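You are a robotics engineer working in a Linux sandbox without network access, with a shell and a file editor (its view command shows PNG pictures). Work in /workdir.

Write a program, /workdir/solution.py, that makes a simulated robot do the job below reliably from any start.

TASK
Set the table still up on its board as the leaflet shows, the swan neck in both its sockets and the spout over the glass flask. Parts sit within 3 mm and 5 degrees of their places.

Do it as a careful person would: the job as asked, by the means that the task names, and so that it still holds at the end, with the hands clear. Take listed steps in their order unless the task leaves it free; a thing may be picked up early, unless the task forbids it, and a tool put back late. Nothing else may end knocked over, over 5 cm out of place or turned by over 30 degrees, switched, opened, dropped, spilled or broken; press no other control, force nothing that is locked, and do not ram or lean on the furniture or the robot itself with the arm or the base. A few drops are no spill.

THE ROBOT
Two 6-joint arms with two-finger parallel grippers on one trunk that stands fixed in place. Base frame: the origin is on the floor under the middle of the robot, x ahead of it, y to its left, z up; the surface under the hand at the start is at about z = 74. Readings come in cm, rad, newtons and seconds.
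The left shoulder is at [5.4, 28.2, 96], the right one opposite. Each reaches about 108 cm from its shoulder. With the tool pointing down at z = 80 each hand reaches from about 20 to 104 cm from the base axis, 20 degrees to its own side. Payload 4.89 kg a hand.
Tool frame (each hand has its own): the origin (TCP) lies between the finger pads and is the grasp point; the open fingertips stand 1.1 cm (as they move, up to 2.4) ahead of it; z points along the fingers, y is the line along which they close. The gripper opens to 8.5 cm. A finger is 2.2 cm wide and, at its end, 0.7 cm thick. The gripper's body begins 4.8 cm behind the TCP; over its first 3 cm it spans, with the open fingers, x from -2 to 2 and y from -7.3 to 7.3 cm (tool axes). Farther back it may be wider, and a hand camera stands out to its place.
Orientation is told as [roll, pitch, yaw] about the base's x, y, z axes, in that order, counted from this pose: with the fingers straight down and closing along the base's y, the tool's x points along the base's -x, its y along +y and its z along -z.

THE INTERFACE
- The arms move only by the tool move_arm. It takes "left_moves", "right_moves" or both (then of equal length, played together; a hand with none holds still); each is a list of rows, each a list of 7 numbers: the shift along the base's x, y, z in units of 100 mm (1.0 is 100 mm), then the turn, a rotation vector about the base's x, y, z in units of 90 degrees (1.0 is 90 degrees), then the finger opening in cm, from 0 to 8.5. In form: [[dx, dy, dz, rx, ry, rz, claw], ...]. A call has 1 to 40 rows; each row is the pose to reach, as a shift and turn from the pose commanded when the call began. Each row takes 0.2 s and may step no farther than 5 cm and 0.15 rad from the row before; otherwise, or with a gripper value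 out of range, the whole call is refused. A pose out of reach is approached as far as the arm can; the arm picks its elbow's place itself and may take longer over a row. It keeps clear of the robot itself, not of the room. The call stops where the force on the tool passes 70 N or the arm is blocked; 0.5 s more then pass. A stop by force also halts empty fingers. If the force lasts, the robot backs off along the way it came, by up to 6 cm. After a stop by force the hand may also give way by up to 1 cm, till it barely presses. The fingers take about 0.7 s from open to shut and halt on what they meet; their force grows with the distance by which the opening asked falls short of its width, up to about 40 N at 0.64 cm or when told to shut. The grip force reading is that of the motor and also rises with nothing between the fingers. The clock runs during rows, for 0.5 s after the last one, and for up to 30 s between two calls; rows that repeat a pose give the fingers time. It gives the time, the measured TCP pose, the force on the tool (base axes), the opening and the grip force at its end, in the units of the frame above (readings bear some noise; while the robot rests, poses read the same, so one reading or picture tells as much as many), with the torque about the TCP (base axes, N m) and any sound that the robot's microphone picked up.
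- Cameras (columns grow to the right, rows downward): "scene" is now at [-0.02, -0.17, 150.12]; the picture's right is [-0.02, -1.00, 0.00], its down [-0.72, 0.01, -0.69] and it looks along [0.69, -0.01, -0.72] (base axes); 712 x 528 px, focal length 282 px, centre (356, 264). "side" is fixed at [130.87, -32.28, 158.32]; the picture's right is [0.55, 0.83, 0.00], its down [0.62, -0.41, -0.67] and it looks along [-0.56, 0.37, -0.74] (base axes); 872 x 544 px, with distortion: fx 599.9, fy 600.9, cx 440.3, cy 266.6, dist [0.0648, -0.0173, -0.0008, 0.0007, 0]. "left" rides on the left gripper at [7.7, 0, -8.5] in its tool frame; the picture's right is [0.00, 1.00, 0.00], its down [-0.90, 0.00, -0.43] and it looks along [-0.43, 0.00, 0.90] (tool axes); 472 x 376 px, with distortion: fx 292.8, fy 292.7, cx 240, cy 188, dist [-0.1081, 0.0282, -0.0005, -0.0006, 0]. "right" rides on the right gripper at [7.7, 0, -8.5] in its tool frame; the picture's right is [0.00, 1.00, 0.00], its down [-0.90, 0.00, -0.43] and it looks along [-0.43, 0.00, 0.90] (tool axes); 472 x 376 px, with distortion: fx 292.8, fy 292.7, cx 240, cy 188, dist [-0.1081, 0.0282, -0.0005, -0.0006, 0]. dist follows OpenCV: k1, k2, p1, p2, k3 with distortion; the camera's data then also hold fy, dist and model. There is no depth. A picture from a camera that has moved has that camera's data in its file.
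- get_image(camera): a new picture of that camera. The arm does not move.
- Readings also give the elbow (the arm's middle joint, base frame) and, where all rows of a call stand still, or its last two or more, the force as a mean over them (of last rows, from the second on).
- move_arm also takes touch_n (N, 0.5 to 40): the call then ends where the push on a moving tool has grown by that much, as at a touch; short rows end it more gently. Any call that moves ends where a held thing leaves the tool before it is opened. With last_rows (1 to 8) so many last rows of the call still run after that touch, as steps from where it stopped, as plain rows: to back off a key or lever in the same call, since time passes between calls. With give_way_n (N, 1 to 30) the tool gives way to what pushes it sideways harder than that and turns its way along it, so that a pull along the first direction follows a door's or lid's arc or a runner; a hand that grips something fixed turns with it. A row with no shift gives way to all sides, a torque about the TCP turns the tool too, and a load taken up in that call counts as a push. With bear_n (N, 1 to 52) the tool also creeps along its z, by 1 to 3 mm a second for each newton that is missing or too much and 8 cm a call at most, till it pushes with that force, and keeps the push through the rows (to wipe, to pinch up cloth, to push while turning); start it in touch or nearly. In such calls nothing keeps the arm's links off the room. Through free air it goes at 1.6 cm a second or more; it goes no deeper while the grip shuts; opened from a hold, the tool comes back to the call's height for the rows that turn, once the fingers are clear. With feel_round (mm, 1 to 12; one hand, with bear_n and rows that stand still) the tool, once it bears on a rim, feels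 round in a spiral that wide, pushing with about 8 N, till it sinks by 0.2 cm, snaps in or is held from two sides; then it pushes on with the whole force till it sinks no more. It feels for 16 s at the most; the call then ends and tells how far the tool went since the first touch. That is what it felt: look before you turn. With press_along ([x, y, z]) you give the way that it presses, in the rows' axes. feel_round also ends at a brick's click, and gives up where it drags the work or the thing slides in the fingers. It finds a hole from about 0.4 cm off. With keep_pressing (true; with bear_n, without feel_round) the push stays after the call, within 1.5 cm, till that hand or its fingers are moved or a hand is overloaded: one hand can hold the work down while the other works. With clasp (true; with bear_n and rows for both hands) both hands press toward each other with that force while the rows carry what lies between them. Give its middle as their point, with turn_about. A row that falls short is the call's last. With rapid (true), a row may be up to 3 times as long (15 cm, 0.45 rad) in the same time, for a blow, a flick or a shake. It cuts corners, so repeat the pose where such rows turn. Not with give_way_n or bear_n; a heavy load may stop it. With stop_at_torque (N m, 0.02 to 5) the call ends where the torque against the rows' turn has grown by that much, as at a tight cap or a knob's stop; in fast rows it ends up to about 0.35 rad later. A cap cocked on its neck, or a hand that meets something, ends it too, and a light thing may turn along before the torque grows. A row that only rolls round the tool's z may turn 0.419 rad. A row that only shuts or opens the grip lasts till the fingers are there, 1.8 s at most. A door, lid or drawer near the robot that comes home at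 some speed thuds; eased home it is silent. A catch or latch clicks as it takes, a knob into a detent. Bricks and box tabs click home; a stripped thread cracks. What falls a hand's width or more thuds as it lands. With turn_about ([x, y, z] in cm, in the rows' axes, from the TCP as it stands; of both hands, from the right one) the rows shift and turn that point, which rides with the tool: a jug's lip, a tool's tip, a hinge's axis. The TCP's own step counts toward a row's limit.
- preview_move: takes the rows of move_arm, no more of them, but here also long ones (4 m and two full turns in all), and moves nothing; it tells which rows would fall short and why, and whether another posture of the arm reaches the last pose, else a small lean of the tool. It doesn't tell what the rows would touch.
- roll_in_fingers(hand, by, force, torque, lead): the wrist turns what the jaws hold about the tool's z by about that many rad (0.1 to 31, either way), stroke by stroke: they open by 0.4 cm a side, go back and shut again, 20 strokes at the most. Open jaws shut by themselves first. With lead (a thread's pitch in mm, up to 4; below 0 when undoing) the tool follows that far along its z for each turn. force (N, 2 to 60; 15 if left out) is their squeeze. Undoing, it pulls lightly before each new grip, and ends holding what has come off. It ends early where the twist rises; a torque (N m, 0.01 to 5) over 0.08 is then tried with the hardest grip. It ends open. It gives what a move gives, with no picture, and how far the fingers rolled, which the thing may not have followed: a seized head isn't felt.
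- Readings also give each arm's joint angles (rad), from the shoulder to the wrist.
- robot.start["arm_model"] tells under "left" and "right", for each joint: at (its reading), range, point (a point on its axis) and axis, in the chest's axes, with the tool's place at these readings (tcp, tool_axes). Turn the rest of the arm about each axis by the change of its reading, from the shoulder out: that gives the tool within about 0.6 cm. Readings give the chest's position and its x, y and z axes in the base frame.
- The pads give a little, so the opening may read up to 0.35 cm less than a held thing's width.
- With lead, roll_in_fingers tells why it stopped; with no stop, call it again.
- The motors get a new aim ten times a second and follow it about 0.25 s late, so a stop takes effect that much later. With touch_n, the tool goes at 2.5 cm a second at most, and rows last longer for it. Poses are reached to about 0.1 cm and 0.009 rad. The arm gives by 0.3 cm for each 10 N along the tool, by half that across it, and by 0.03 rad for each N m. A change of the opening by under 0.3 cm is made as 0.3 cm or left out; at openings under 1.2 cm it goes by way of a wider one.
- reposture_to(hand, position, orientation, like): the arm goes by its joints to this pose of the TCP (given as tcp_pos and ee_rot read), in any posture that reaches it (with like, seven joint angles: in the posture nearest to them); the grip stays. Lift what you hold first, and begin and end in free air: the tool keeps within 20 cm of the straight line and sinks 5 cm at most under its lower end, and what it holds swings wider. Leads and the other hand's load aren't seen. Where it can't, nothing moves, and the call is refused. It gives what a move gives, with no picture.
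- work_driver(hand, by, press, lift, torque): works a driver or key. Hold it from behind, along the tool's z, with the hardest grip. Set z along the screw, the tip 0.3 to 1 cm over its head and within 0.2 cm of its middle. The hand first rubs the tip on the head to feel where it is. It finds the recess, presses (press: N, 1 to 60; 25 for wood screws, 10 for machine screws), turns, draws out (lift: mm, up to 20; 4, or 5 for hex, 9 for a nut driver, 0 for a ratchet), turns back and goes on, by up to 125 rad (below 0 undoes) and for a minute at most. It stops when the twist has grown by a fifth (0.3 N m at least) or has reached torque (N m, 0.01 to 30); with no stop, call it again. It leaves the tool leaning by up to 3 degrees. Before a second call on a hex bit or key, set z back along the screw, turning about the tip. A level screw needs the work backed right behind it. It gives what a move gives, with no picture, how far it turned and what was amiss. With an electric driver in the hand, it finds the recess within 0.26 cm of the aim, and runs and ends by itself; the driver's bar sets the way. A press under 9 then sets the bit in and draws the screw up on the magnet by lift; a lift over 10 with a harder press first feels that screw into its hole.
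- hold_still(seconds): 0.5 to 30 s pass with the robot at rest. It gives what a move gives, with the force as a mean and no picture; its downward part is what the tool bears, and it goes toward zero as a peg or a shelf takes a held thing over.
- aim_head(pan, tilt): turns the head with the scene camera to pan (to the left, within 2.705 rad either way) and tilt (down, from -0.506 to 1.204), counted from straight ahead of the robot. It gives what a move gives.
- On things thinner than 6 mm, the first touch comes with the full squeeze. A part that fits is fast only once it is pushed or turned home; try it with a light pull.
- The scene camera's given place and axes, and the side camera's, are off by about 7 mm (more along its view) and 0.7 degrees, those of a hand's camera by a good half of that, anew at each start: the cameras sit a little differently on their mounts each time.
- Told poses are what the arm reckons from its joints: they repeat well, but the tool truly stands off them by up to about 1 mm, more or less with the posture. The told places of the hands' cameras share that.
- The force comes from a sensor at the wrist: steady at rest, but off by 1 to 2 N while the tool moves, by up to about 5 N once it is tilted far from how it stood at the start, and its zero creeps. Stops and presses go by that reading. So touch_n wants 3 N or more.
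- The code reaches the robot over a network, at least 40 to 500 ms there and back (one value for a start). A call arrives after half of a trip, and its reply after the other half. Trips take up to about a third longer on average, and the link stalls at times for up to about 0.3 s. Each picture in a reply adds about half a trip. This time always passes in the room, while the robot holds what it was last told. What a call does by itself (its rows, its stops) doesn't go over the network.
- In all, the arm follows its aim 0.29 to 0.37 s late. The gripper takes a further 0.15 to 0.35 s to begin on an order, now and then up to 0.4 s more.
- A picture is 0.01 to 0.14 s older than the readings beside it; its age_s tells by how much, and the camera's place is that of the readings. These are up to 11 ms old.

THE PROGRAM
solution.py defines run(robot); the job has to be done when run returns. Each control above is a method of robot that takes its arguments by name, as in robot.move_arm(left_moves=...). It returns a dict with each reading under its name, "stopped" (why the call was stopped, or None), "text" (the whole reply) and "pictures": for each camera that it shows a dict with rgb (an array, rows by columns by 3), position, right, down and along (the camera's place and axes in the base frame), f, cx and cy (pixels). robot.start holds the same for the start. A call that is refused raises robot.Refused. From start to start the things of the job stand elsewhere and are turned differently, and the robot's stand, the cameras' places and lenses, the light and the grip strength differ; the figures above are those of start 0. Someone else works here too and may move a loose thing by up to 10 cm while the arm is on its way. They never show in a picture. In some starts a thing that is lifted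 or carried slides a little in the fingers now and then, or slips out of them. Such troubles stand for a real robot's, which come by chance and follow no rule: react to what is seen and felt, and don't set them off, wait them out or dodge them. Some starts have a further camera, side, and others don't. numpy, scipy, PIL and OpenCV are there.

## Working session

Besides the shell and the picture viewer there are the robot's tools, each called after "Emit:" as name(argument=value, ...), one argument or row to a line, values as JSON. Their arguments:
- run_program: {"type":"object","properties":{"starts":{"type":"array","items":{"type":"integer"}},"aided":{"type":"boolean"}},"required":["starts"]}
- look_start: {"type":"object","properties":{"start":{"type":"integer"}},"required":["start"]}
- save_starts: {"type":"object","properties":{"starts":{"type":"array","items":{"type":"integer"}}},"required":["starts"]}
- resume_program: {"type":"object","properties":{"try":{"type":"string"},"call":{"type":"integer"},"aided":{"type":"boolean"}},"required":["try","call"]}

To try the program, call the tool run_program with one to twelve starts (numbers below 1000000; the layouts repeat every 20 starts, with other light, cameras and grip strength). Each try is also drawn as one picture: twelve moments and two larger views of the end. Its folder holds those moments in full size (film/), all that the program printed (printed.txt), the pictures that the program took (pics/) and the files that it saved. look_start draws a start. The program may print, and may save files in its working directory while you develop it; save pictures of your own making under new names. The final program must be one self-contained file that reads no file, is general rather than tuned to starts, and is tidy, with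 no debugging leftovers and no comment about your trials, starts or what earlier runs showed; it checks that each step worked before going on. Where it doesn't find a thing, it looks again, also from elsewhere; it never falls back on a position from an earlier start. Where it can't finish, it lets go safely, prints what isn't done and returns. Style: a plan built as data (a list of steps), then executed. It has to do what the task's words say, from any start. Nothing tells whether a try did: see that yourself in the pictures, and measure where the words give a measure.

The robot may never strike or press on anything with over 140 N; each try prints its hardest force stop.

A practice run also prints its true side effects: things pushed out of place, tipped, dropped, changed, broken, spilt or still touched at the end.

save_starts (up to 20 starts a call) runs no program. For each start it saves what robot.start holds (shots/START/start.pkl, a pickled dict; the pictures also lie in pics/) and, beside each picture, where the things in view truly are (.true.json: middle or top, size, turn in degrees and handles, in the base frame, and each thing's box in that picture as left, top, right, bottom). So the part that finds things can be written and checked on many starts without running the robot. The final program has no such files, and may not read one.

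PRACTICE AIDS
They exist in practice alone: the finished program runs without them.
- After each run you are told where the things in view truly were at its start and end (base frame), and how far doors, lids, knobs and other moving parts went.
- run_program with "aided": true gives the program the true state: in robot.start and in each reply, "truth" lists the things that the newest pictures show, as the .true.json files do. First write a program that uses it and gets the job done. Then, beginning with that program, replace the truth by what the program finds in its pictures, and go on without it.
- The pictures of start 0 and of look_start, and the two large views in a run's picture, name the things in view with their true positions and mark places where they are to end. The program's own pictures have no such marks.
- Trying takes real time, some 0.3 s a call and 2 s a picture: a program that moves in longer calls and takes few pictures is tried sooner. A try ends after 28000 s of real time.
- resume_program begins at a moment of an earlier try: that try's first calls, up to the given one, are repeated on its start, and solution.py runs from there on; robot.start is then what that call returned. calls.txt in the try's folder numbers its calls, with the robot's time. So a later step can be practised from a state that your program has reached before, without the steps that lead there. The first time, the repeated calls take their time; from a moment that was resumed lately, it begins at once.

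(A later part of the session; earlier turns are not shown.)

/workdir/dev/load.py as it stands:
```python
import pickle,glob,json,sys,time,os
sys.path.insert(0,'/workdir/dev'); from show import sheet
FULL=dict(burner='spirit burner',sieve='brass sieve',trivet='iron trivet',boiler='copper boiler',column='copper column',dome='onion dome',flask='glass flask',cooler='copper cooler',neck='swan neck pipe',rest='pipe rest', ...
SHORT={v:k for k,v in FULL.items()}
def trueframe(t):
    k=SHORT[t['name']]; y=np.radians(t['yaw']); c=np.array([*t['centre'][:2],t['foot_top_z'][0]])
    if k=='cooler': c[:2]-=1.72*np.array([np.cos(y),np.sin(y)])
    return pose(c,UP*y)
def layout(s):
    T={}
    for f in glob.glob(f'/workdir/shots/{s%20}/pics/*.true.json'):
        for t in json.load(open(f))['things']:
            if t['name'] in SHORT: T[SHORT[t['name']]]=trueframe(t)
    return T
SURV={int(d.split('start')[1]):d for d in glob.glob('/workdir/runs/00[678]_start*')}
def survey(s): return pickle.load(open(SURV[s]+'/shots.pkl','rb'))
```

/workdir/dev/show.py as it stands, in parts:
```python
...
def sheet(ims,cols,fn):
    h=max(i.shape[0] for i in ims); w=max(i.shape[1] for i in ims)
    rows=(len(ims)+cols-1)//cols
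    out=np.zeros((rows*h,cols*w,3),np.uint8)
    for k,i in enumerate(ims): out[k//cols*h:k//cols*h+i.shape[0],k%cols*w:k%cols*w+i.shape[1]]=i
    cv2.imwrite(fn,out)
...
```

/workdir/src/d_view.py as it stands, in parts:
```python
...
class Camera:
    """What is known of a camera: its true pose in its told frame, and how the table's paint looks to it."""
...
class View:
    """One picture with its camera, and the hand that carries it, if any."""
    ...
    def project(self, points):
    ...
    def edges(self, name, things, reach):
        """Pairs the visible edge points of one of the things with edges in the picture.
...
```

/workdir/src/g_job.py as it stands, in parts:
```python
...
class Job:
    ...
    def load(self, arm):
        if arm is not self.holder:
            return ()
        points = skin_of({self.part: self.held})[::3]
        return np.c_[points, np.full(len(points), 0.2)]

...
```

```bash
cd /workdir && cat src/e_arm.py src/f_route.py
```

```text
# ---------------------------------------------------------------- arms

DOWNWARD = np.diag([-1.0, 1.0, -1.0, 1.0])
MOST_ROWS = 40
Posture = namedtuple("Posture", "stretch slack roll outward links")


def tool_pose(place, yaw=0.0, tilt=0.0):
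    """The tool pointing down, tilted ahead (away from its camera) and then turned."""
    return pose(place, UP * yaw) @ pose(turn=(0, -tilt, 0)) @ DOWNWARD


def line(start, end, step=3.5, turn=0.11, spin=0.0, eased=True):
    """Poses on the way from start to end; spin tells which way round the vertical to go."""
    rest = turn_between(start, spun(-spin) @ end)
    shift = end[:3, 3] - start[:3, 3]
    size = max(np.linalg.norm(shift) / step, (abs(spin) + np.linalg.norm(rest)) / turn)
    rows = max(1, int(np.ceil(size)))
    speeds = np.r_[0.3, 0.65, np.ones(rows - 1), 0.65, 0.3] if eased and rows > 1 else np.ones(rows)
    way = []
    for share in np.cumsum(speeds) / speeds.sum():
        tool = spun(share * spin) @ pose(turn=share * rest) @ start
        tool[:3, 3] = start[:3, 3] + share * shift
        way.append(tool)
    return way


class Arm:
    """One arm: what it can reach, what it last read, and the calls that move it."""

    def __init__(self, robot, hand):
        self.robot, self.hand, self.reading = robot, hand, robot.start
        model = robot.start["arm_model"][hand]
        point, axis = np.array(model["point"]), np.array(model["axis"])
        self.foot = point[0] + robot.start["chest position"]
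        self.side = np.sign(point[0, 1])
        self.offset = (point[5] - point[0]) @ axis[1]
        self.upper, self.fore = (np.linalg.norm(np.cross(point[b] - point[a], axis[1])) for a, b in ((1, 3), (3, 4)))
        self.wrist = abs((point[6] - point[5]) @ axis[5])
        self.flange = abs((point[5] - model["tcp"]) @ axis[6])
        self.limits = np.array(model["range"])[[1, 3, 4, 6]]
        self.aim, self.claw = self.tool, 8.5

    @property
    def tool(self):
        turn = Rotation.from_euler("xyz", self.reading[f"{self.hand}_ee_rot"]).as_rotvec()
        return pose(self.reading[f"{self.hand}_tcp_pos"], turn) @ DOWNWARD

    @property
    def opening(self):
        return self.reading[f"{self.hand}_grip_width"]

    @property
    def force(self):
        return np.array(self.reading[f"{self.hand}_wrist_force"])

    def posture(self, tools):
        """For tool poses: cm left to full stretch, rad left to a joint's limit, and where the links lie."""
        ahead, along = -tools[..., :3, 0], tools[..., :3, 2]
        hub = tools[..., :3, 3] - self.flange * along - self.foot
        span = np.maximum(np.hypot(hub[..., 0], hub[..., 1]), abs(self.offset) + 1)
        heading = np.arctan2(hub[..., 1], hub[..., 0]) - np.arcsin(self.offset / span)
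        outward = np.stack([np.cos(heading), np.sin(heading), 0 * heading], -1)
        normal = np.cross(UP, outward)
        crank = unit(np.cross(along, normal))
        knuckle = hub - self.wrist * crank
        far, high = (knuckle * outward).sum(-1), knuckle[..., 2]
        length = np.hypot(far, high)
        bend = np.arccos(np.clip((length ** 2 - self.upper ** 2 - self.fore ** 2) / (2 * self.upper * self.fore), -1, 1))
        lift = np.arctan2(far, high) - np.arctan2(self.fore * np.sin(bend), self.upper + self.fore * np.cos(bend))
        pitch = lift + bend + np.arctan2(crank[..., 2], (crank * outward).sum(-1))
        roll = np.arctan2((np.cross(ahead, crank) * along).sum(-1), (ahead * crank).sum(-1))
        joints = np.stack([lift, bend, pitch, roll], -1)
        slack = np.minimum(joints - self.limits[:, 0], self.limits[:, 1] - joints).min(-1)
        slack = np.minimum(slack, 0.8 - np.abs((along * normal).sum(-1)))
        elbow = self.upper * (np.sin(lift)[..., None] * outward + np.cos(lift)[..., None] * UP)
        forearm_end = knuckle - self.offset * normal
        links = [knuckle, (knuckle + forearm_end) / 2] + [forearm_end + share * (elbow - forearm_end)
                                                          for share in (0, 0.2, 0.4, 0.6)]
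        return Posture(self.upper + self.fore - length, slack, roll, outward, np.stack(links, -2) + self.foot)

    def drawn_in(self, tools, spare=0.9):
        """The same poses, those out of reach drawn toward the shoulder."""
        tools = np.array(tools)
        for _ in range(4):
            posture = self.posture(tools)
            tools[..., :3, 3] -= posture.outward * np.maximum(spare - posture.stretch, 0)[..., None]
        return tools

    def spin_between(self, start, end):
        """The turn about the vertical from start to end that the last joint can follow."""
        posture = self.posture(np.array([start, end]))
        headings = np.arctan2(posture.outward[:, 1], posture.outward[:, 0])
        rough = np.diff(posture.roll + headings)[0]
        twist = Rotation.from_rotvec(turn_between(start, end)).as_quat()
        return rough + wrapped(2 * np.arctan2(twist[2], twist[3]) - rough)

    def follow(self, way, claw=None, **options):
        """Plays the poses. Tells whether the tool got to the last one without a stop."""
        self.claw = self.claw if claw is None else float(np.clip(claw, 0, 8.5))
        for first in range(0, len(way), MOST_ROWS):
            batch = way[first:first + MOST_ROWS]
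            rows = [[*((tool[:3, 3] - self.aim[:3, 3]) / 10).tolist(),
                     *(turn_between(self.aim, tool) / (np.pi / 2)).tolist(), self.claw] for tool in batch]
            self.reading = self.robot.move_arm(**{f"{self.hand}_moves": rows}, **options)
            self.aim = batch[-1]
            if (self.reading["stopped"] or np.linalg.norm((self.tool - self.aim)[:3, 3]) > 0.6
                    or np.linalg.norm(turn_between(self.tool, self.aim)) > 0.04):
                self.aim = self.tool
                return False
        return True

    def go(self, tool, claw=None, step=3.5, **options):
        return self.follow(line(self.aim, tool, step, spin=self.spin_between(self.aim, tool)), claw, **options)

    def rest(self, seconds=0.5):
        self.reading = self.robot.hold_still(seconds=seconds)

    def set_claw(self, opening):
        self.follow([self.aim], opening)
        self.rest()


# ---------------------------------------------------------------- choosing grips and ways

TILTS = np.radians([0, 8, 15, 21, 27, 34, 41, -12, -22, -32])
OPEN_TO_TAKE, OPEN_TO_LEAVE = 2.2, 1.1
CARRY_HEIGHT = 10.5
LINK_RADII = np.array([5.0, 5.0, 5.5, 5.0, 5.0, 5.5])

# An arm takes a thing with the tool at `take` and sets it down at `goal` with the tool at `leave`.
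Move = namedtuple("Move", "cost arm take leave goal width")


def hand_balls(opening):
    """Balls (x, y, z, radius) in the tool frame that fill the fingers, the gripper and its camera."""
    tip, half = finger_tip(opening), opening / 2
    balls = [(x, half + 0.4, tip - back, 0.42) for x in (-0.7, 0, 0.7) for back in (0.4, 1.1, 1.8)]
    balls += [(x, half + 0.7, tip - back, 0.7) for x in (-0.6, 0.6) for back in (2.6, 3.6)]
    balls += [(x, half + 0.9 + share * (0.4 - half), tip - 4.7 - share * (3.4 + tip), 0.65)
              for x in (-1.3, 0, 1.3) for share in (0, 0.2, 0.4)]
    balls += [(0, half + 1.7, tip - 4.7, 1.3), (0, half + 1.6, -5.6, 1.5), (0, 4, -8, 2.2), (0, 1.3, -6.9, 2.1)]
    balls += [(x, -y, z, radius) for x, y, z, radius in balls]
    balls += [(0, 0, z, 4.2) for z in (-11, -15, -19)] + [(0, 0, -24, 5.5), (4.5, 0, -10, 2.5), (8.2, 0, -9.7, 2.8)]
    return np.array(balls)


class Space:
    """The room that some things leave on the table, and how good tool poses are in it."""

    def __init__(self, things, table):
        self.tree, self.table = cKDTree(skin_of(things)), table

    def clearance(self, arm, tools, balls, floor=True):
        centres = np.einsum("...ij,nj->...ni", tools[..., :3, :3], balls[:, :3]) + tools[..., None, :3, 3]
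        centres, radii = np.concatenate([centres, arm.posture(tools).links], -2), np.r_[balls[:, 3], LINK_RADII]
        gaps = np.minimum(self.tree.query(centres, distance_upper_bound=10)[0], self.table[1, 0] - centres[..., 0])
        return (np.minimum(gaps, centres[..., 2] - TABLE_Z + 0.3 if floor else np.inf) - radii).min(-1)

    def costs(self, arm, tools, opening, rise):
        """What speaks against coming straight down to each tool pose from `rise` above it."""
        ways = np.stack([raised(tools, height) for height in (0, rise / 2, rise)], -3)
        posture = arm.posture(ways)
        stretch, slack = posture.stretch.min(-1), posture.slack.min(-1)
        costs, fine = np.full(stretch.shape, np.inf), (stretch > 1.0) & (slack > 0.12)
        gaps = self.clearance(arm, ways[fine], hand_balls(opening))
        costs[fine] = (np.where(gaps.min(-1) > 0.3, 1.5 * np.exp(-gaps / 0.9).mean(-1), np.inf)
                       + 2 * np.exp((1 - stretch[fine]) / 1.5) + np.exp(-slack[fine] / 0.2)
                       + 0.05 * posture.roll[fine, 0] ** 2)
        return costs

    def way(self, arm, end, load=()):
        """Up, across and down to the end pose, as low as keeps the hand and its load clear."""
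        start, balls = arm.aim, np.concatenate([hand_balls(arm.claw), np.reshape(load, (-1, 4))])
        ends = np.array([start, end])
        bottoms = np.array([(carry(tool, balls[:, :3])[:, 2] - balls[:, 3]).min() for tool in ends])
        spin, near = arm.spin_between(start, end), np.linalg.norm((start - end)[:2, 3]) < 2.5
        near = near and np.linalg.norm(turn_between(start, end)) < 0.2
        needed = min(self.clearance(arm, ends, balls).min() - 0.2, 2.5) if near else 2.5
        lowest, best = bottoms.max() if near else max(bottoms.min(), TABLE_Z + CARRY_HEIGHT), None
        for level in np.arange(lowest, lowest + 25, 1.5):
            first, second = (raised(tool, max(level - bottom, 0)) for tool, bottom in zip(ends, bottoms))
            legs = [arm.drawn_in(line(a, b, step, spin=turn)) for a, b, step, turn in
                    ((start, first, 2, 0), (first, second, 3, spin), (second, end, 2, 0))]
            margin = self.clearance(arm, legs[1], balls).min() - needed
            margin = min(margin, 20 * (arm.posture(np.concatenate(legs)).slack.min() - 0.02))
            if best is None or margin > best[0]:
                best = margin, list(np.concatenate(legs))
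            if margin >= 0:
                break
        return best[1] if best[0] > -1.5 else None


def lookalikes(name, frame):
    """The poses in which a thing looks the same."""
    steps = KINDS[name].fold or 24
    return np.array([frame @ spun(2 * np.pi * step / steps) for step in range(steps)])


def grips_of(name):
    """Tool poses in the thing's frame, and what speaks against each."""
    kind = KINDS[name]
    slants = [tool_pose((0, 0, 0), 0, tilt) @ pose((-0.9 * np.sin(tilt), 0, kind.depth - finger_tip(kind.width)))
              for tilt in TILTS]
    grips = np.array([grip @ slant for grip in kind.grips for slant in slants])
    costs = np.tile((TILTS / 0.5) ** 2 * np.where(TILTS < 0, 1.3, 1), len(kind.grips))
    if name == "cooler":
        costs += 2 * ramp(grips[:, 0, 0] / np.hypot(*grips[:, :2, 0].T), 0.1, -0.6)
    if name == "neck":
        costs += 0.3 * np.abs(np.repeat([grip[0, 3] - kind.grips[0][0, 3] for grip in kind.grips], len(TILTS)))
    return grips, costs


def best_move(arms, table, things, name, source, goal):
    """The arm and grip that bring a thing from source to goal most safely, or None."""
    (grips, grip_costs), width = grips_of(name), KINDS[name].width
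    starts, ends = lookalikes(name, source), lookalikes(name, goal)
    before, after = (Space({**things, name: frame}, table) for frame in (source, goal))
    moves = []
    for arm in arms:
        takes, leaves = starts[:, None] @ grips, ends[:, None] @ grips
        taking = before.costs(arm, takes, min(width + OPEN_TO_TAKE, 8.5), 4)
        leaving = after.costs(arm, leaves, width + OPEN_TO_LEAVE, 4)
        totals = taking.min(0) + leaving.min(0) + grip_costs
        grip = totals.argmin()
        start, end = taking[:, grip].argmin(), leaving[:, grip].argmin()
        moves.append(Move(totals[grip], arm, takes[start, grip], leaves[end, grip], ends[end], width))
    best = min(moves, key=lambda move: move.cost)
    return best if np.isfinite(best.cost) else None


def free_spots(table, things, name):
    """Roomy places on the table that both arms reach well, best first."""
    near, tree = table[0, 0], cKDTree(skin_of({k: v for k, v in things.items() if k != name})[:, :2])
    spots = np.stack(np.meshgrid(np.arange(near + 9, near + 45, 2), np.arange(-36, 37, 2.0)), -1).reshape(-1, 2)
    room = tree.query(spots)[0] - SHAPES[name].radius
    inside = ((spots > table[0] + 8) & (spots < table[1] - 8)).all(1)
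    merit = np.minimum(room, 7) - 0.1 * np.hypot(spots[:, 0] - near - 15, spots[:, 1])
    chosen = []
    for spot in spots[inside & (room > 2)][np.argsort(-merit[inside & (room > 2)])]:
        if len(chosen) < 3 and all(np.linalg.norm(spot - other) > 10 for other in chosen):
            chosen.append(spot)
    return [pose((*spot, TABLE_Z)) for spot in chosen]


def next_move(arms, table, things, name, goal):
    """The move to the goal, or the first of two by way of a free spot where that is safer."""
    source = things[name]
    direct = best_move(arms, table, things, name, source, goal)
    options = [(direct.cost, direct, True)] if direct else []
    if name != "neck" and (direct is None or direct.cost > 3.5):
        fold = KINDS[name].fold
        for spot in free_spots(table, things, name):
            for turn in np.radians(np.arange(0, 360 / fold, 60) if fold else [0]):
                second = best_move(arms, table, things, name, spot @ spun(turn), goal)
                first = second and best_move(arms, table, things, name, source, spot @ spun(turn))
                if first:
                    options.append((first.cost + second.cost + 2, first, False))
    return min(options, key=lambda option: option[0])[1:] if options else (None, False)
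```

```bash
cd /workdir && cat src/g_job.py dev/hooks.py dev/mk.sh dev/all.py
```

```text
# ---------------------------------------------------------------- the plan

# seat: where the part ends, in the board's frame. on: what it is lined up with.
# hover: the height from which it is let down. aside: how far along the board it stays off until then.
Step = namedtuple("Step", "part seat on hover aside")

PLAN = [
    Step("burner", (-8, 0, 1.8), ("board",), 2.0, 0),
    Step("trivet", (-8, 0, 1.8), ("board",), 2.0, 0),
    Step("boiler", (-8, 0, 5.7), ("trivet",), 2.5, 0),
    Step("sieve", (-8, 0, 11.1), ("boiler",), 3.2, 0),
    Step("column", (-8, 0, 11.7), ("boiler",), 2.5, 0),
    Step("dome", (-8, 0, 15.7), ("column",), 2.5, 0),
    Step("flask", (11, 0, 1.8), ("board",), 1.5, 0.6),
    Step("cooler", (5, 0, 7.8), ("board",), 2.5, 0),
    Step("neck", (-1.5, 0, 15.6), ("dome", "cooler"), 2.7, 0),
]

# Where each hand looks from: beyond the table's near edge, to its own side, and its yaw in degrees.
SURVEY = [(12, 42, 0), (12, 14, 0), (36, 12, 0), (24, 8, 90), (32, 26, 160), (36, 42, 0), (24, 48, -90)]
SURVEY_Z = 108.0
NECK_ON_REST = 1.4
ATTEMPTS = 5


class Trouble(Exception):
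    """Something did not go as planned."""


class Job:
    def __init__(self, robot):
        self.robot = robot
        self.arms = [Arm(robot, hand) for hand in HANDS]
        self.cameras = {name: Camera() for name in (*HANDS, "scene")}
        self.things, self.table, self.done = {}, None, []
        self.holder = self.part = self.held = None

    # ------------------------------------------------------------ moving

    def load(self, arm):
        if arm is not self.holder:
            return ()
        points = skin_of({self.part: self.held})[::3]
        return np.c_[points, np.full(len(points), 0.2)]

    def travel(self, arm, tool):
        for other in self.arms:
            if other is not arm:
                self.park(other)
        way = Space(self.things, self.table).way(arm, arm.drawn_in(tool), self.load(arm))
        if way is None:
            raise Trouble("no clear way")
        if not arm.follow(way):
            raise Trouble("the arm did not arrive")

    def park(self, arm):
        tool = tool_pose((38, 62 * arm.side, 112))
        if gap_xy(arm.aim, tool) > 3:
            arm.follow(arm.drawn_in(line(arm.aim, raised(arm.aim, max(SURVEY_Z - arm.aim[2, 3], 0)))))
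            arm.follow(arm.drawn_in(line(arm.aim, tool, 4.5, 0.13, arm.spin_between(arm.aim, tool))), 8.5)

    # ------------------------------------------------------------ looking

    def look(self, arm):
        picture = self.robot.get_image(camera=arm.hand)["pictures"][arm.hand]
        return View(picture, self.cameras[arm.hand], arm.tool, arm.opening)

    def overview(self):
        for arm in self.arms:
            self.park(arm)
        return View(self.robot.get_image(camera="scene")["pictures"]["scene"], self.cameras["scene"])

    def sweep(self):
        views = [self.overview()]
        self.table = Chart(views).table()
        for arm in self.arms:
            for ahead, aside, yaw in SURVEY:
                tool = tool_pose((self.table[0, 0] + ahead, aside * arm.side, SURVEY_Z), np.radians(yaw) * arm.side)
                arm.follow(arm.drawn_in(line(arm.aim, tool, 4.5, 0.13, arm.spin_between(arm.aim, tool)), 2))
                views.append(self.look(arm))
            self.park(arm)
        return views

    def survey(self):
        views = self.sweep()
        found = identify(Chart(views), {}, ["board", "boiler", "trivet"], least=0.1)
        found = fit(views, found, {name: standing(name, frame) for name, frame in found.items()}, learn=True)
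        chart = Chart(views)
        self.table = chart.table()
        for guess, *_ in itertools.islice(chart.guesses("leaflet", turns=np.radians(np.arange(-135, -45, 3))), 1):
            found.update(fit(views, {"leaflet": guess}, {"leaflet": standing("leaflet", guess)}, (14, 12, 9, 7, 5, 3)))
        found.update(identify(chart, found, ["rest"]))
        turned = [found["rest"] @ spun(turn) for turn in (0, np.pi)]
        found["neck"] = settled(views, found, "neck", [raised(rest, NECK_ON_REST) for rest in turned]).frame
        found["rest"] = min(turned, key=lambda rest: np.linalg.norm(turn_between(rest, found["neck"])))
        found.update(identify(chart, found, [step.part for step in PLAN if step.part not in found]))
        leeways = {name: standing(name, frame, 0.5, 0.05) for name, frame in found.items() if name != "leaflet"}
        for hand in HANDS:
            self.cameras[hand].certainty = Camera().certainty
            fit([view for view in views if view.camera is self.cameras[hand]], found, leeways, CLOSE, learn=True)
        self.things = {**found, **fit(views[1:], found, leeways, CLOSE[2:])}

    def refind(self, name, view):
        """Measures a thing anew; looks round its old spot if it is not there. Tells how far off it was."""
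        before = self.things[name]
        others = {other: frame for other, frame in self.things.items() if other != name}
        found = settled([view], others, name, [before])
        if found.score < 0.3 or name == "cooler":
            chart = Chart([view], before[:2, 3] - 18, before[:2, 3] + 18)
            frame = identify(chart, others, [name]).get(name)
            if frame is not None:
                found = max(found, match([view], {**others, name: frame}, name), key=lambda option: option.evidence)
        if found.score < 0.2:
            raise Trouble(f"the {name} is not in sight")
        self.things[name] = found.frame
        return np.linalg.norm(skin_of({name: found.frame}) - skin_of({name: before}), axis=1).max()

    # ------------------------------------------------------------ handling

    def goal(self, step):
        goal = self.things["board"] @ pose(step.seat)
        if step.on != ("board",):
            middles = np.array([self.things[name][:2, 3] for name in step.on])
            goal[:2, 3] = middles.mean(0)
            if len(middles) == 2:
                goal[:3, :3] = spun(np.arctan2(*(middles[1] - middles[0])[::-1]))[:3, :3]
        return goal

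    def approach(self, step):
        """Brings a hand over the part and makes sure of the part's place. Gives the move."""
        name = step.part
        for _ in range(4):
            move, last = next_move(self.arms, self.table, self.things, name, self.goal(step))
            if move is None:
                raise Trouble(f"no grip brings the {name} to its place")
            arm, grip = move.arm, inverse(self.things[name]) @ move.take
            top = skin_of({name: self.things[name]})[:, 2].max()
            for clear in (13, 2.5):
                take = self.things[name] @ grip
                self.travel(arm, raised(take, top + clear + 2.4 - take[2, 3]))
                if self.refind(name, self.look(arm)) > 1.2:
                    break
            else:
                return move._replace(take=self.things[name] @ grip), last
        raise Trouble(f"the {name} does not stay put")

    def take(self, name, move):
        arm = move.arm
        arm.go(raised(move.take, arm.aim[2, 3] - move.take[2, 3]), min(move.width + OPEN_TO_TAKE, 8.5))
        above = arm.aim
        if not arm.go(move.take, step=0.5, touch_n=5):
            arm.go(above)
            raise Trouble(f"the fingers met something at the {name}")
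        self.look(arm)
        arm.set_claw(0)
        if abs(arm.opening - move.width) > 0.45:
            arm.set_claw(move.width + OPEN_TO_TAKE)
            arm.go(above)
            raise Trouble(f"the fingers missed the {name}")
        view = self.look(arm)
        frame = self.things.pop(name)
        frame = fit([view], {**self.things, name: frame}, {name: standing(name, frame, 0.2, 0.03)}, CLOSE)[name]
        self.holder, self.part, self.held = arm, name, inverse(arm.tool) @ frame
        if not arm.go(raised(arm.aim, 2), step=0.6):
            raise Trouble("lift stopped")

    def line_up(self, step, arm):
        """Measures the held part and what it goes on in one picture."""
        view, name = self.look(arm), step.part
        things = {**self.things, name: arm.tool @ self.held}
        leeways = {other: standing(other, things[other], 0.4, 0.02) for other in {*step.on, "board"}}
        leeways[name] = standing(name, things[name], 0.15, 0.02)
        found = fit([view], things, leeways, CLOSE)
        self.held = inverse(arm.tool) @ found.pop(name)
        self.things.update(found)

    def tool_for(self, goal, move):
        """The tool pose that has the held part at the goal, turned as the move meant it."""
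        turn, fold = yaw_of(move.leave @ self.held) - yaw_of(goal), KINDS[self.part].fold
        turn -= wrapped(turn, 2 * np.pi / fold) if fold else 0
        return goal @ spun(turn) @ inverse(self.held)

    def lower(self, arm, tool):
        """Lets the part down till it rests. Gives how far above the tool pose that was."""
        arm.follow(line(arm.aim, raised(tool, -0.7), 0.12, eased=False), touch_n=4)
        arm.rest()
        return (arm.tool - tool)[2, 3]

    def let_go(self, width):
        arm, name = self.holder, self.part
        self.things[name] = arm.tool @ self.held
        self.holder = self.part = self.held = None
        arm.set_claw(width + OPEN_TO_LEAVE)
        top = skin_of({name: self.things[name]})[:, 2].max()
        arm.follow(arm.drawn_in(line(arm.aim, raised(arm.aim, top + 5 - arm.aim[2, 3]), 1.2)))

    def seat(self, step, move):
        arm = move.arm
        aside = pose(step.aside * self.things["board"][:3, 0])
        self.travel(arm, aside @ raised(self.tool_for(self.goal(step), move), step.hover))
        for _ in range(3):
            for _ in range(3):
                self.line_up(step, arm)
                tool = self.tool_for(self.goal(step), move)
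                off = gap_xy(tool, arm.tool)
                arm.go(raised(tool, step.hover), step=0.5)
                if off < 0.15:
                    break
            high = self.lower(arm, tool)
            self.look(arm)
            if high < 0.25:
                break
            arm.go(raised(arm.aim, step.hover - high), step=0.5)
        else:
            raise Trouble(f"the {step.part} does not go in")
        self.let_go(move.width)
        name = step.part
        self.things[name] = pose(self.things[name][:3, 3], UP * yaw_of(self.things[name]))
        self.things[name][2, 3] = self.goal(step)[2, 3]
        self.things.update(fit([self.look(arm)], self.things, {name: standing(name, self.things[name], 0.2, 0.03)}, CLOSE))

    def put_aside(self, move):
        tool = self.tool_for(move.goal, move)
        self.travel(move.arm, raised(tool, 1.5))
        self.lower(move.arm, tool)
        self.let_go(move.width)

    def do(self, step):
        for _ in range(ATTEMPTS):
            move, last = self.approach(step)
            self.take(step.part, move)
            if last:
                return self.seat(step, move)
            self.put_aside(move)


def run(robot):
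    job = Job(robot)
    job.survey()
    for step in PLAN:
        job.do(step)
    for arm in job.arms:
        job.park(arm)


# ---- dev hooks
import pickle as _pk, sys as _sys, time as _time, traceback as _tb
_FULL=dict(burner='spirit burner',sieve='brass sieve',trivet='iron trivet',boiler='copper boiler',column='copper column',dome='onion dome',flask='glass flask',cooler='copper cooler',neck='swan neck pipe',rest='pipe rest',board='still board',leaflet='leaflet')
_LOG=[];_T={};_J=[];_OUT=open('log.txt','w')
def _p(*a): print(*a,file=_OUT,flush=True)
def _r(a,n=2): return np.round(a,n).tolist()
def _stack(): return '/'.join(f.name for f in _tb.extract_stack() if f.name in Job.__dict__ and f.name not in('look','do'))
class _Robot:
    def __init__(s,r): s.r=r; s.start=r.start; s.Refused=r.Refused; s.n=0; s.t=0
    def __getattr__(s,k):
        def f(**kw):
            o=getattr(s.r,k)(**kw); s.n+=1; j=_J[0]; s.t=o.get('time',s.t)
            if k=='get_image':
                h=kw['camera']; p=dict(o['pictures'][h]); a=[a for a in j.arms if a.hand==h]
                for t in o.get('truth') or []: _T[t['name']]=t
                p.update(tag=_stack(),cam=h,truth=o.get('truth'),tool=a[0].tool if a else None,w=a[0].opening if a else 8.5,call=s.n,part=_J[1] if len(_J)>1 else None,
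                  things=dict(j.things),held=j.held,mount=j.cameras[h].mount,paint=j.cameras[h].paint,certainty=j.cameras[h].certainty,table=j.table); _LOG.append(p)
                t=[t for t in o.get('truth') or [] if t['name']==_FULL.get(p['part'])]
                _p(s.n,'  look',len(_LOG)-1,p['tag'],*([t[0][q] for q in('centre','yaw','tilt','foot_top_z')] if t else []))
            else:
                h=[q[:-6] for q in kw if q.endswith('_moves')]; h=h[0] if h else s.__dict__.get('h','left'); s.h=h
                _p(s.n,' ',k[:4],h[0],len(kw.get(h+'_moves',[])),_stack(),'t',o['time'],o[h+'_tcp_pos'],'F',o[h+'_wrist_force'],'M',o[h+'_torque'],'w',o[h+'_grip_width'],o[h+'_grip_force'],o['stopped'] or '',*[f'{q}={o[q]}' for q in o if 'sound' in q or 'hear' in q])
                if o['stopped'] and 'touch' not in o['stopped']: _p('     TEXT',o['text'].split('\n')[0][:400])
            return o
        return f
def _wrap(name,after):
    old=getattr(Job,name)
    def new(self,*a,**k):
        if name=='do': _J[1:]=[a[0].part]; _p('==',a[0].part)
        try: o=old(self,*a,**k)
        except Trouble as e:
            if not hasattr(e,'told'): e.told=1; _p('   TROUBLE',e); print('trouble at call',self.robot.n,e)
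            raise
        after(self,o,*a); return o
    setattr(Job,name,new)
_init=Job.__init__
def _i(self,r): _J[:]=[self]; _init(self,r)
Job.__init__=_i
_SUM=[]
def _lower(j,o,arm,tool): _p('   lower high %.2f'%o,'xy',_r((arm.tool-tool)[:2,3]),'turn',_r(turn_between(tool,arm.tool),3)); _SUM.append('%s%.2f'%(j.part[:3],o))
_wrap('lower',_lower)
_wrap('do',lambda *a:None)
_wrap('approach',lambda j,o,step:_p('   move',o[0].arm.hand,'cost %.1f'%o[0].cost,'tilt %.0f'%np.degrees(np.arcsin(-o[0].take[2,0])),o[1]))
_wrap('refind',lambda j,o,name,view:_p('   refind %.2f'%o,_r(j.things[name][:3,3]),'%.1f'%np.degrees(yaw_of(j.things[name])),_r(match([view],j.things,name)[1:])))
_wrap('line_up',lambda j,o,step,arm:_p('   line_up held',_r((arm.tool@j.held)[:3,3]),'%.1f'%np.degrees(yaw_of(arm.tool@j.held)),'goal',_r(j.goal(step)[:3,3]),'%.1f'%np.degrees(yaw_of(j.goal(step)))))
_run=run
def run(robot):
    try: _run(_Robot(robot))
    finally:
        _pk.dump(_LOG,open('shots.pkl','wb')); print(' '.join(_SUM))
cd /workdir; cat src/[a-g]_*.py $1 > solution.py; python -c "import solution" ; rm -f log.txt
import glob
exec(''.join(open(f).read() for f in sorted(glob.glob('/workdir/src/[a-g]_*.py')))+open('/workdir/dev/load.py').read())
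```

```bash
cd /workdir && cat runs/009_start1/log.txt | cut -c1-230 | tail -75; ls runs/009_start1; cat dev/load.py dev/det.py dev/show.py; cat runs/009_start1/printed.txt | tail -20
```

```text
35   look 14 survey/sweep
36   move r 1 survey/sweep/park t 73.5 [63.99, -47.97, 108.0] F [0.7, 0.2, 0.2] M [-0.02, 0.08, 0.03] w 8.52 0.1 
37   move r 16 survey/sweep/park t 77.6 [37.94, -61.98, 111.94] F [0.3, -0.4, 0.5] M [0.06, 0.03, 0.02] w 8.52 0.1 
== burner
38   move l 24 approach/travel t 101.7 [51.9, 11.77, 92.74] F [0.6, 0.8, 0.0] M [-0.13, 0.07, 0.0] w 8.52 0.0 
39   look 15 approach [51.8, 11.8, 75.7] -150.0 0 [74.0, 77.4]
   refind 0.05 [51.83, 11.74, 74.0] 0.0 [0.59, 0.87, 1.0, 192.0]
40   move l 11 approach/travel t 105.3 [51.81, 11.75, 82.3] F [0.9, -0.2, 0.4] M [-0.01, 0.1, 0.03] w 8.52 0.1 
41   look 16 approach [51.8, 11.8, 75.7] -150.0 0 [74.0, 77.4]
   refind 0.01 [51.84, 11.74, 74.0] 0.0 [0.62, 0.88, 1.0, 269.0]
   move left cost 0.6 tilt -0 True
42   move l 1 take t 107.3 [51.82, 11.75, 82.32] F [0.9, -0.2, 0.3] M [0.0, 0.11, 0.03] w 6.65 0.0 
43   move l 14 take t 111.0 [51.82, 11.77, 77.06] F [0.2, 0.3, 0.3] M [-0.04, 0.01, 0.01] w 6.65 0.1 
44   look 17 take [51.8, 11.8, 75.7] -150.0 0 [74.0, 77.4]
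45   move l 1 take t 113.9 [51.82, 11.76, 77.08] F [-0.1, -0.1, 0.2] M [-0.02, -0.05, 0.01] w 4.39 27.9 
46   hold l 0 take t 115.2 [51.82, 11.76, 77.08] F [0.1, -0.4, 0.2] M [0.03, -0.03, 0.01] w 4.39 27.7 
47   look 18 take [51.8, 11.8, 75.7] -150.0 0 [74.0, 77.4]
48   move l 7 take t 117.9 [51.81, 11.77, 79.1] F [0.1, 0.5, -1.2] M [-0.08, 0.02, 0.01] w 4.39 27.9 
49   move l 26 seat/travel t 124.0 [71.98, 4.29, 80.88] F [0.2, 0.0, -0.2] M [-0.03, 0.0, 0.01] w 4.39 27.7 
50   look 19 seat/line_up [71.9, 4.3, 79.5] -149.0 0 [77.8, 81.2]
   line_up held [72.01, 4.23, 77.79] 0.4 goal [72.0, 4.24, 75.86] 90.5
51   move l 1 seat t 125.6 [71.96, 4.36, 80.88] F [0.1, 0.3, -0.4] M [-0.05, -0.01, 0.02] w 4.39 27.6 
52   move l 23 seat/lower t 130.6 [71.96, 4.3, 78.88] F [0.7, 0.4, 0.8] M [-0.09, 0.07, 0.01] w 4.39 27.9 stopped in row 21 (left hand): the force on the tool changed by as much as was asked; the commanded pose now lies on the row
     TEXT time: 130.6
53   hold l 0 seat/lower t 131.9 [71.96, 4.3, 78.88] F [0.4, 0.5, 0.3] M [-0.09, 0.06, 0.01] w 4.39 27.7 
   lower high -0.07 xy [-0.01, -0.0] turn [0.001, 0.002, 0.004]
54   look 20 seat [71.9, 4.3, 77.5] -149.0 0 [75.8, 79.2]
55   move l 1 seat/let_go t 133.8 [71.97, 4.3, 78.88] F [0.5, 0.3, 0.0] M [-0.07, 0.06, 0.01] w 5.47 0.0 
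56   hold l 0 seat/let_go t 135.1 [71.96, 4.3, 78.88] F [0.4, 0.4, 0.0] M [-0.07, 0.05, 0.01] w 5.47 0.0 
57   move l 8 seat/let_go t 137.6 [71.93, 4.32, 84.23] F [0.3, 0.3, -0.6] M [-0.05, 0.03, 0.0] w 5.47 0.2 
58   look 21 seat [71.9, 4.3, 77.5] -149.0 0 [75.8, 79.2]
== trivet
59   move l 22 approach/travel t 144.5 [68.02, 40.86, 93.74] F [0.9, -0.5, 0.0] M [0.05, 0.12, 0.0] w 5.47 0.0 
60   look 22 approach [70.2, 37.1, 76.2] -74.0 0 [74.0, 78.4]
   refind 0.08 [70.32, 37.03, 73.96] 46.5 [0.81, 0.72, 0.94, 424.0]
61   move l 11 approach/travel t 148.1 [67.98, 40.86, 83.28] F [0.6, 0.1, 0.4] M [-0.03, 0.06, 0.01] w 5.47 0.0 
62   look 23 approach [70.2, 37.1, 76.2] -74.0 0 [74.0, 78.4]
   refind 0.32 [70.26, 37.04, 73.96] 49.4 [0.75, 0.75, 0.99, 453.0]
   move left cost 1.1 tilt -0 True
63   move l 1 take t 150.3 [67.66, 40.8, 83.27] F [0.9, 0.3, -0.2] M [-0.05, 0.11, 0.0] w 3.19 0.1 
64   move l 13 take t 153.8 [67.72, 40.8, 78.59] F [0.5, 0.4, 0.1] M [-0.07, 0.05, 0.0] w 3.19 0.1 
65   look 24 take [70.2, 37.1, 76.2] -74.0 0 [74.0, 78.4]
66   move l 1 take t 155.9 [67.71, 40.8, 78.6] F [0.3, 0.4, 0.7] M [-0.11, 0.14, -0.03] w 1.08 27.8 
67   hold l 0 take t 157.2 [67.72, 40.8, 78.6] F [0.8, 0.4, 0.2] M [-0.05, 0.08, -0.01] w 1.08 28.0 
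68   look 25 take [70.2, 37.1, 76.2] -74.0 0 [74.0, 78.4]
69   move l 7 take t 160.0 [67.71, 40.78, 80.6] F [0.6, 0.6, -2.5] M [-0.01, 0.12, -0.02] w 1.08 27.8 
70   move l 33 seat/travel t 167.7 [75.27, 7.37, 82.49] F [0.4, 0.1, -2.0] M [0.02, -0.03, 0.02] w 1.08 27.8 
71   look 26 seat/line_up [72.1, 4.3, 80.1] -153.0 0 [77.8, 82.3]
   line_up held [72.18, 4.23, 77.86] -29.7 goal [72.03, 4.18, 75.86] 90.7
72   move l 1 seat t 169.3 [75.18, 7.33, 82.45] F [0.8, 0.2, -1.7] M [0.02, 0.03, 0.02] w 1.08 27.8 
73   move l 23 seat/lower t 173.1 [75.17, 7.36, 81.11] F [-0.2, 0.3, -2.1] M [-0.01, -0.1, 0.01] w 1.08 27.1 stopped in row 15 (left hand): the force on the tool changed by as much as was asked; the commanded pose now lies on the 
     TEXT time: 173.1
74   hold l 0 seat/lower t 174.4 [75.17, 7.36, 81.14] F [0.0, 0.1, -1.9] M [0.01, -0.07, 0.01] w 1.08 27.0 
   lower high 0.66 xy [0.04, 0.03] turn [-0.005, -0.004, -0.006]
75   look 27 seat [72.0, 4.3, 78.7] -153.0 0 [76.5, 81.0]
76   move l 6 seat t 176.9 [75.14, 7.35, 82.45] F [0.2, 0.2, -2.4] M [0.01, -0.05, 0.0] w 1.08 27.8 
77   look 28 seat/line_up [72.0, 4.3, 80.0] -153.0 0 [77.8, 82.3]
   line_up held [72.07, 4.23, 77.81] -29.6 goal [72.03, 4.19, 75.85] 90.6
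78   move l 1 seat t 178.5 [75.04, 7.31, 82.49] F [0.2, 0.0, -2.1] M [0.04, -0.04, 0.0] w 1.08 27.6 
79   move l 23 seat/lower t 182.5 [75.1, 7.32, 81.01] F [0.7, -0.3, -1.9] M [0.09, 0.02, 0.0] w 1.08 27.7 stopped in row 16 (left hand): the force on the tool changed by as much as was asked; the commanded pose now lies on the row
     TEXT time: 182.5
80   hold l 0 seat/lower t 183.8 [75.11, 7.32, 81.04] F [0.5, -0.4, -2.0] M [0.11, 0.0, 0.0] w 1.08 27.6 
   lower high 0.56 xy [-0.01, 0.01] turn [0.004, 0.004, 0.005]
81   look 29 seat [72.0, 4.2, 78.6] -153.0 0 [76.4, 80.9]
82   move l 6 seat t 186.3 [75.13, 7.33, 82.48] F [0.7, -0.1, -2.5] M [0.07, -0.01, 0.01] w 1.08 28.0 
83   look 30 seat/line_up [72.0, 4.2, 80.0] -153.0 0 [77.8, 82.3]
   line_up held [72.06, 4.22, 77.83] -29.1 goal [72.04, 4.18, 75.84] 90.6
84   move l 1 seat t 187.9 [75.14, 7.25, 82.5] F [0.7, 0.1, -2.5] M [0.04, 0.03, 0.01] w 1.08 28.0 
85   move l 23 seat/lower t 191.8 [75.11, 7.3, 81.06] F [0.3, 0.4, -1.3] M [0.02, 0.08, 0.01] w 1.08 28.2 stopped in row 16 (left hand): the force on the tool changed by as much as was asked; the commanded pose now lies on the row
     TEXT time: 191.8
86   hold l 0 seat/lower t 193.1 [75.11, 7.3, 81.06] F [0.4, 0.5, -1.0] M [0.01, 0.07, 0.02] w 1.08 27.4 
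   lower high 0.57 xy [-0.0, 0.0] turn [-0.003, 0.001, -0.005]
87   look 31 seat [72.0, 4.2, 78.6] -153.0 0 [76.4, 80.9]
88   move l 6 seat t 195.6 [75.12, 7.31, 82.46] F [0.5, 0.2, -3.2] M [0.01, 0.0, 0.01] w 1.08 27.8 
   TROUBLE the trivet does not go in
calls.txt
film
film.png
log.txt
pics
printed.txt
shots.pkl
solution.py
import pickle,glob,json,sys,time,os
sys.path.insert(0,'/workdir/dev'); from show import sheet
FULL=dict(burner='spirit burner',sieve='brass sieve',trivet='iron trivet',boiler='copper boiler',column='copper column',dome='onion dome',flask='glass flask',cooler='copper cooler',neck='swan neck pipe',rest='pipe rest',board='still board',leaflet='leaflet')
SHORT={v:k for k,v in FULL.items()}
def trueframe(t):
    k=SHORT[t['name']]; y=np.radians(t['yaw']); c=np.array([*t['centre'][:2],t['foot_top_z'][0]])
    if k=='cooler': c[:2]-=1.72*np.array([np.cos(y),np.sin(y)])
    return pose(c,UP*y)
def layout(s):
    T={}
    for f in glob.glob(f'/workdir/shots/{s%20}/pics/*.true.json'):
        for t in json.load(open(f))['things']:
            if t['name'] in SHORT: T[SHORT[t['name']]]=trueframe(t)
    return T
SURV={int(d.split('start')[1]):d for d in glob.glob('/workdir/runs/00[678]_start*')}
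def survey(s): return pickle.load(open(SURV[s]+'/shots.pkl','rb'))
exec(open('dev/all.py').read())
def views_of(s):
    cams={k:Camera() for k in('left','right','scene')}
    return cams,[View(p,cams[p['cam']],p['tool']) for p in survey(s)]
def err(k,f,T):
    if k not in T: return np.nan,np.nan
    fold=KINDS[k].fold
    return gap_xy(f,T[k]), 0 if not fold else np.degrees(wrapped(yaw_of(f)-yaw_of(T[k]),2*np.pi/fold))
if __name__=='__main__':
  for s in map(int,sys.argv[1:]):
    t=time.time(); cams,V=views_of(s); T=layout(s); C=Chart(V)
    print('start',s)
    for k in KINDS:
        G=C.guesses(k)
        print('  ',k.ljust(8),' | '.join('%.2f %.1f %.0f'%(v,*err(k,f,T)) for v,f in G))
    print(time.time()-t)
    sheet([cv2.resize((255*C.level(l)[::-1,::-1,k].clip(0,1)).astype(np.uint8),None,fx=1.6,fy=1.6)[...,None].repeat(3,2) for l,k in((0,0),(1,1),(3,1),(3,2),(1,3),(1,4),(1,5),(8,5))],4,'dev/a.png')
import pickle,cv2,numpy as np,sys
def sheet(ims,cols,fn):
    h=max(i.shape[0] for i in ims); w=max(i.shape[1] for i in ims)
    rows=(len(ims)+cols-1)//cols
    out=np.zeros((rows*h,cols*w,3),np.uint8)
    for k,i in enumerate(ims): out[k//cols*h:k//cols*h+i.shape[0],k%cols*w:k%cols*w+i.shape[1]]=i
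    cv2.imwrite(fn,out)
def crop(s,half=90,z=2.5,c=(240,188),gam=.7):
    im=s['rgb'][int(c[1])-half:int(c[1])+half,int(c[0])-half:int(c[0])+half,::-1][::-1,::-1]
    im=(255*(im/255.)**gam).astype(np.uint8)
    return cv2.resize(im,None,fx=z,fy=z,interpolation=cv2.INTER_CUBIC)
Traceback (most recent call last):
  File "solution.py", line 1290, in run
    try: _run(_Robot(robot))
         ~~~~^^^^^^^^^^^^^^^
  File "solution.py", line 1238, in run
    job.do(step)
    ~~~~~~^^^^^^
  File "solution.py", line 1272, in new
    try: o=old(self,*a,**k)
           ~~~^^^^^^^^^^^^^
  File "solution.py", line 1230, in do
    return self.seat(step, move)
           ~~~~~~~~~^^^^^^^^^^^^
  File "solution.py", line 1212, in seat
    raise Trouble(f"the {step.part} does not go in")
<run_path>.Trouble: the trivet does not go in
```

View /workdir/start0/pics/000_scene.png

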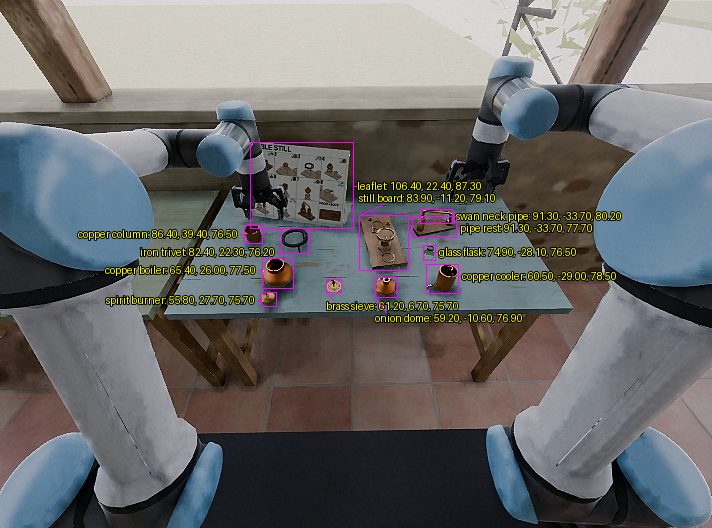

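```bash
cd /workdir && cat > dev/ov.py <<'EOF'
# overlay helper: python dev/ov.py RUN idx [idx..]  (draws true poses in green, believed in red)
exec(open('/workdir/dev/all.py').read())
def shots(run): return pickle.load(open(glob.glob(f'/workdir/runs/{run}*')[0]+'/shots.pkl','rb'))
def view_of(p):
    c=Camera(); c.mount=p['mount']; c.paint=p['paint']; c.certainty=p['certainty']
    return View(p,c,p['tool'],p['w'])
def truth_of(p): return {SHORT[t['name']]:trueframe(t) for t in p['truth'] or [] if t['name'] in SHORT}
def believed(p):
    T=dict(p['things'])
    if p['held'] is not None: T[p['part']]=p['tool']@p['held']
    return T
def draw(v,sets,z=2,box=None,gam=.7):
    im=(255*(v.rgb[...,::-1]/255.)**gam).astype(np.uint8); im=cv2.resize(im,None,fx=z,fy=z,interpolation=cv2.INTER_CUBIC)
    for T,col in sets:
        for k in T:
            e=v.edges(k,T,1.5)
            if e is None: continue
            for q in v.project(e[0]): cv2.circle(im,tuple(np.round(((q+.5)*z-.5)*8).astype(int)),6,col,-1,cv2.LINE_AA,3)
    if box is not None: im=im[int(box[1]*z):int(box[3]*z),int(box[0]*z):int(box[2]*z)]
    return im[::-1,::-1] if v.tool is not None else im
if __name__=='__main__' and len(sys.argv)>2 and sys.argv[0].endswith('ov.py'):
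    S=shots(sys.argv[1]); ims=[]
    for i in sys.argv[2:]:
        p=S[int(i.rstrip('tn'))]; v=view_of(p)
        ims.append(draw(v,[] if i.endswith('n') else [(truth_of(p),(0,255,0))] if i.endswith('t') else [(believed(p),(0,0,255))],1.7))
    sheet(ims,2,'/workdir/dev/a.png')
EOF
python dev/ov.py 009 22t 23t 25t 26t
```

```text
(no output)
```

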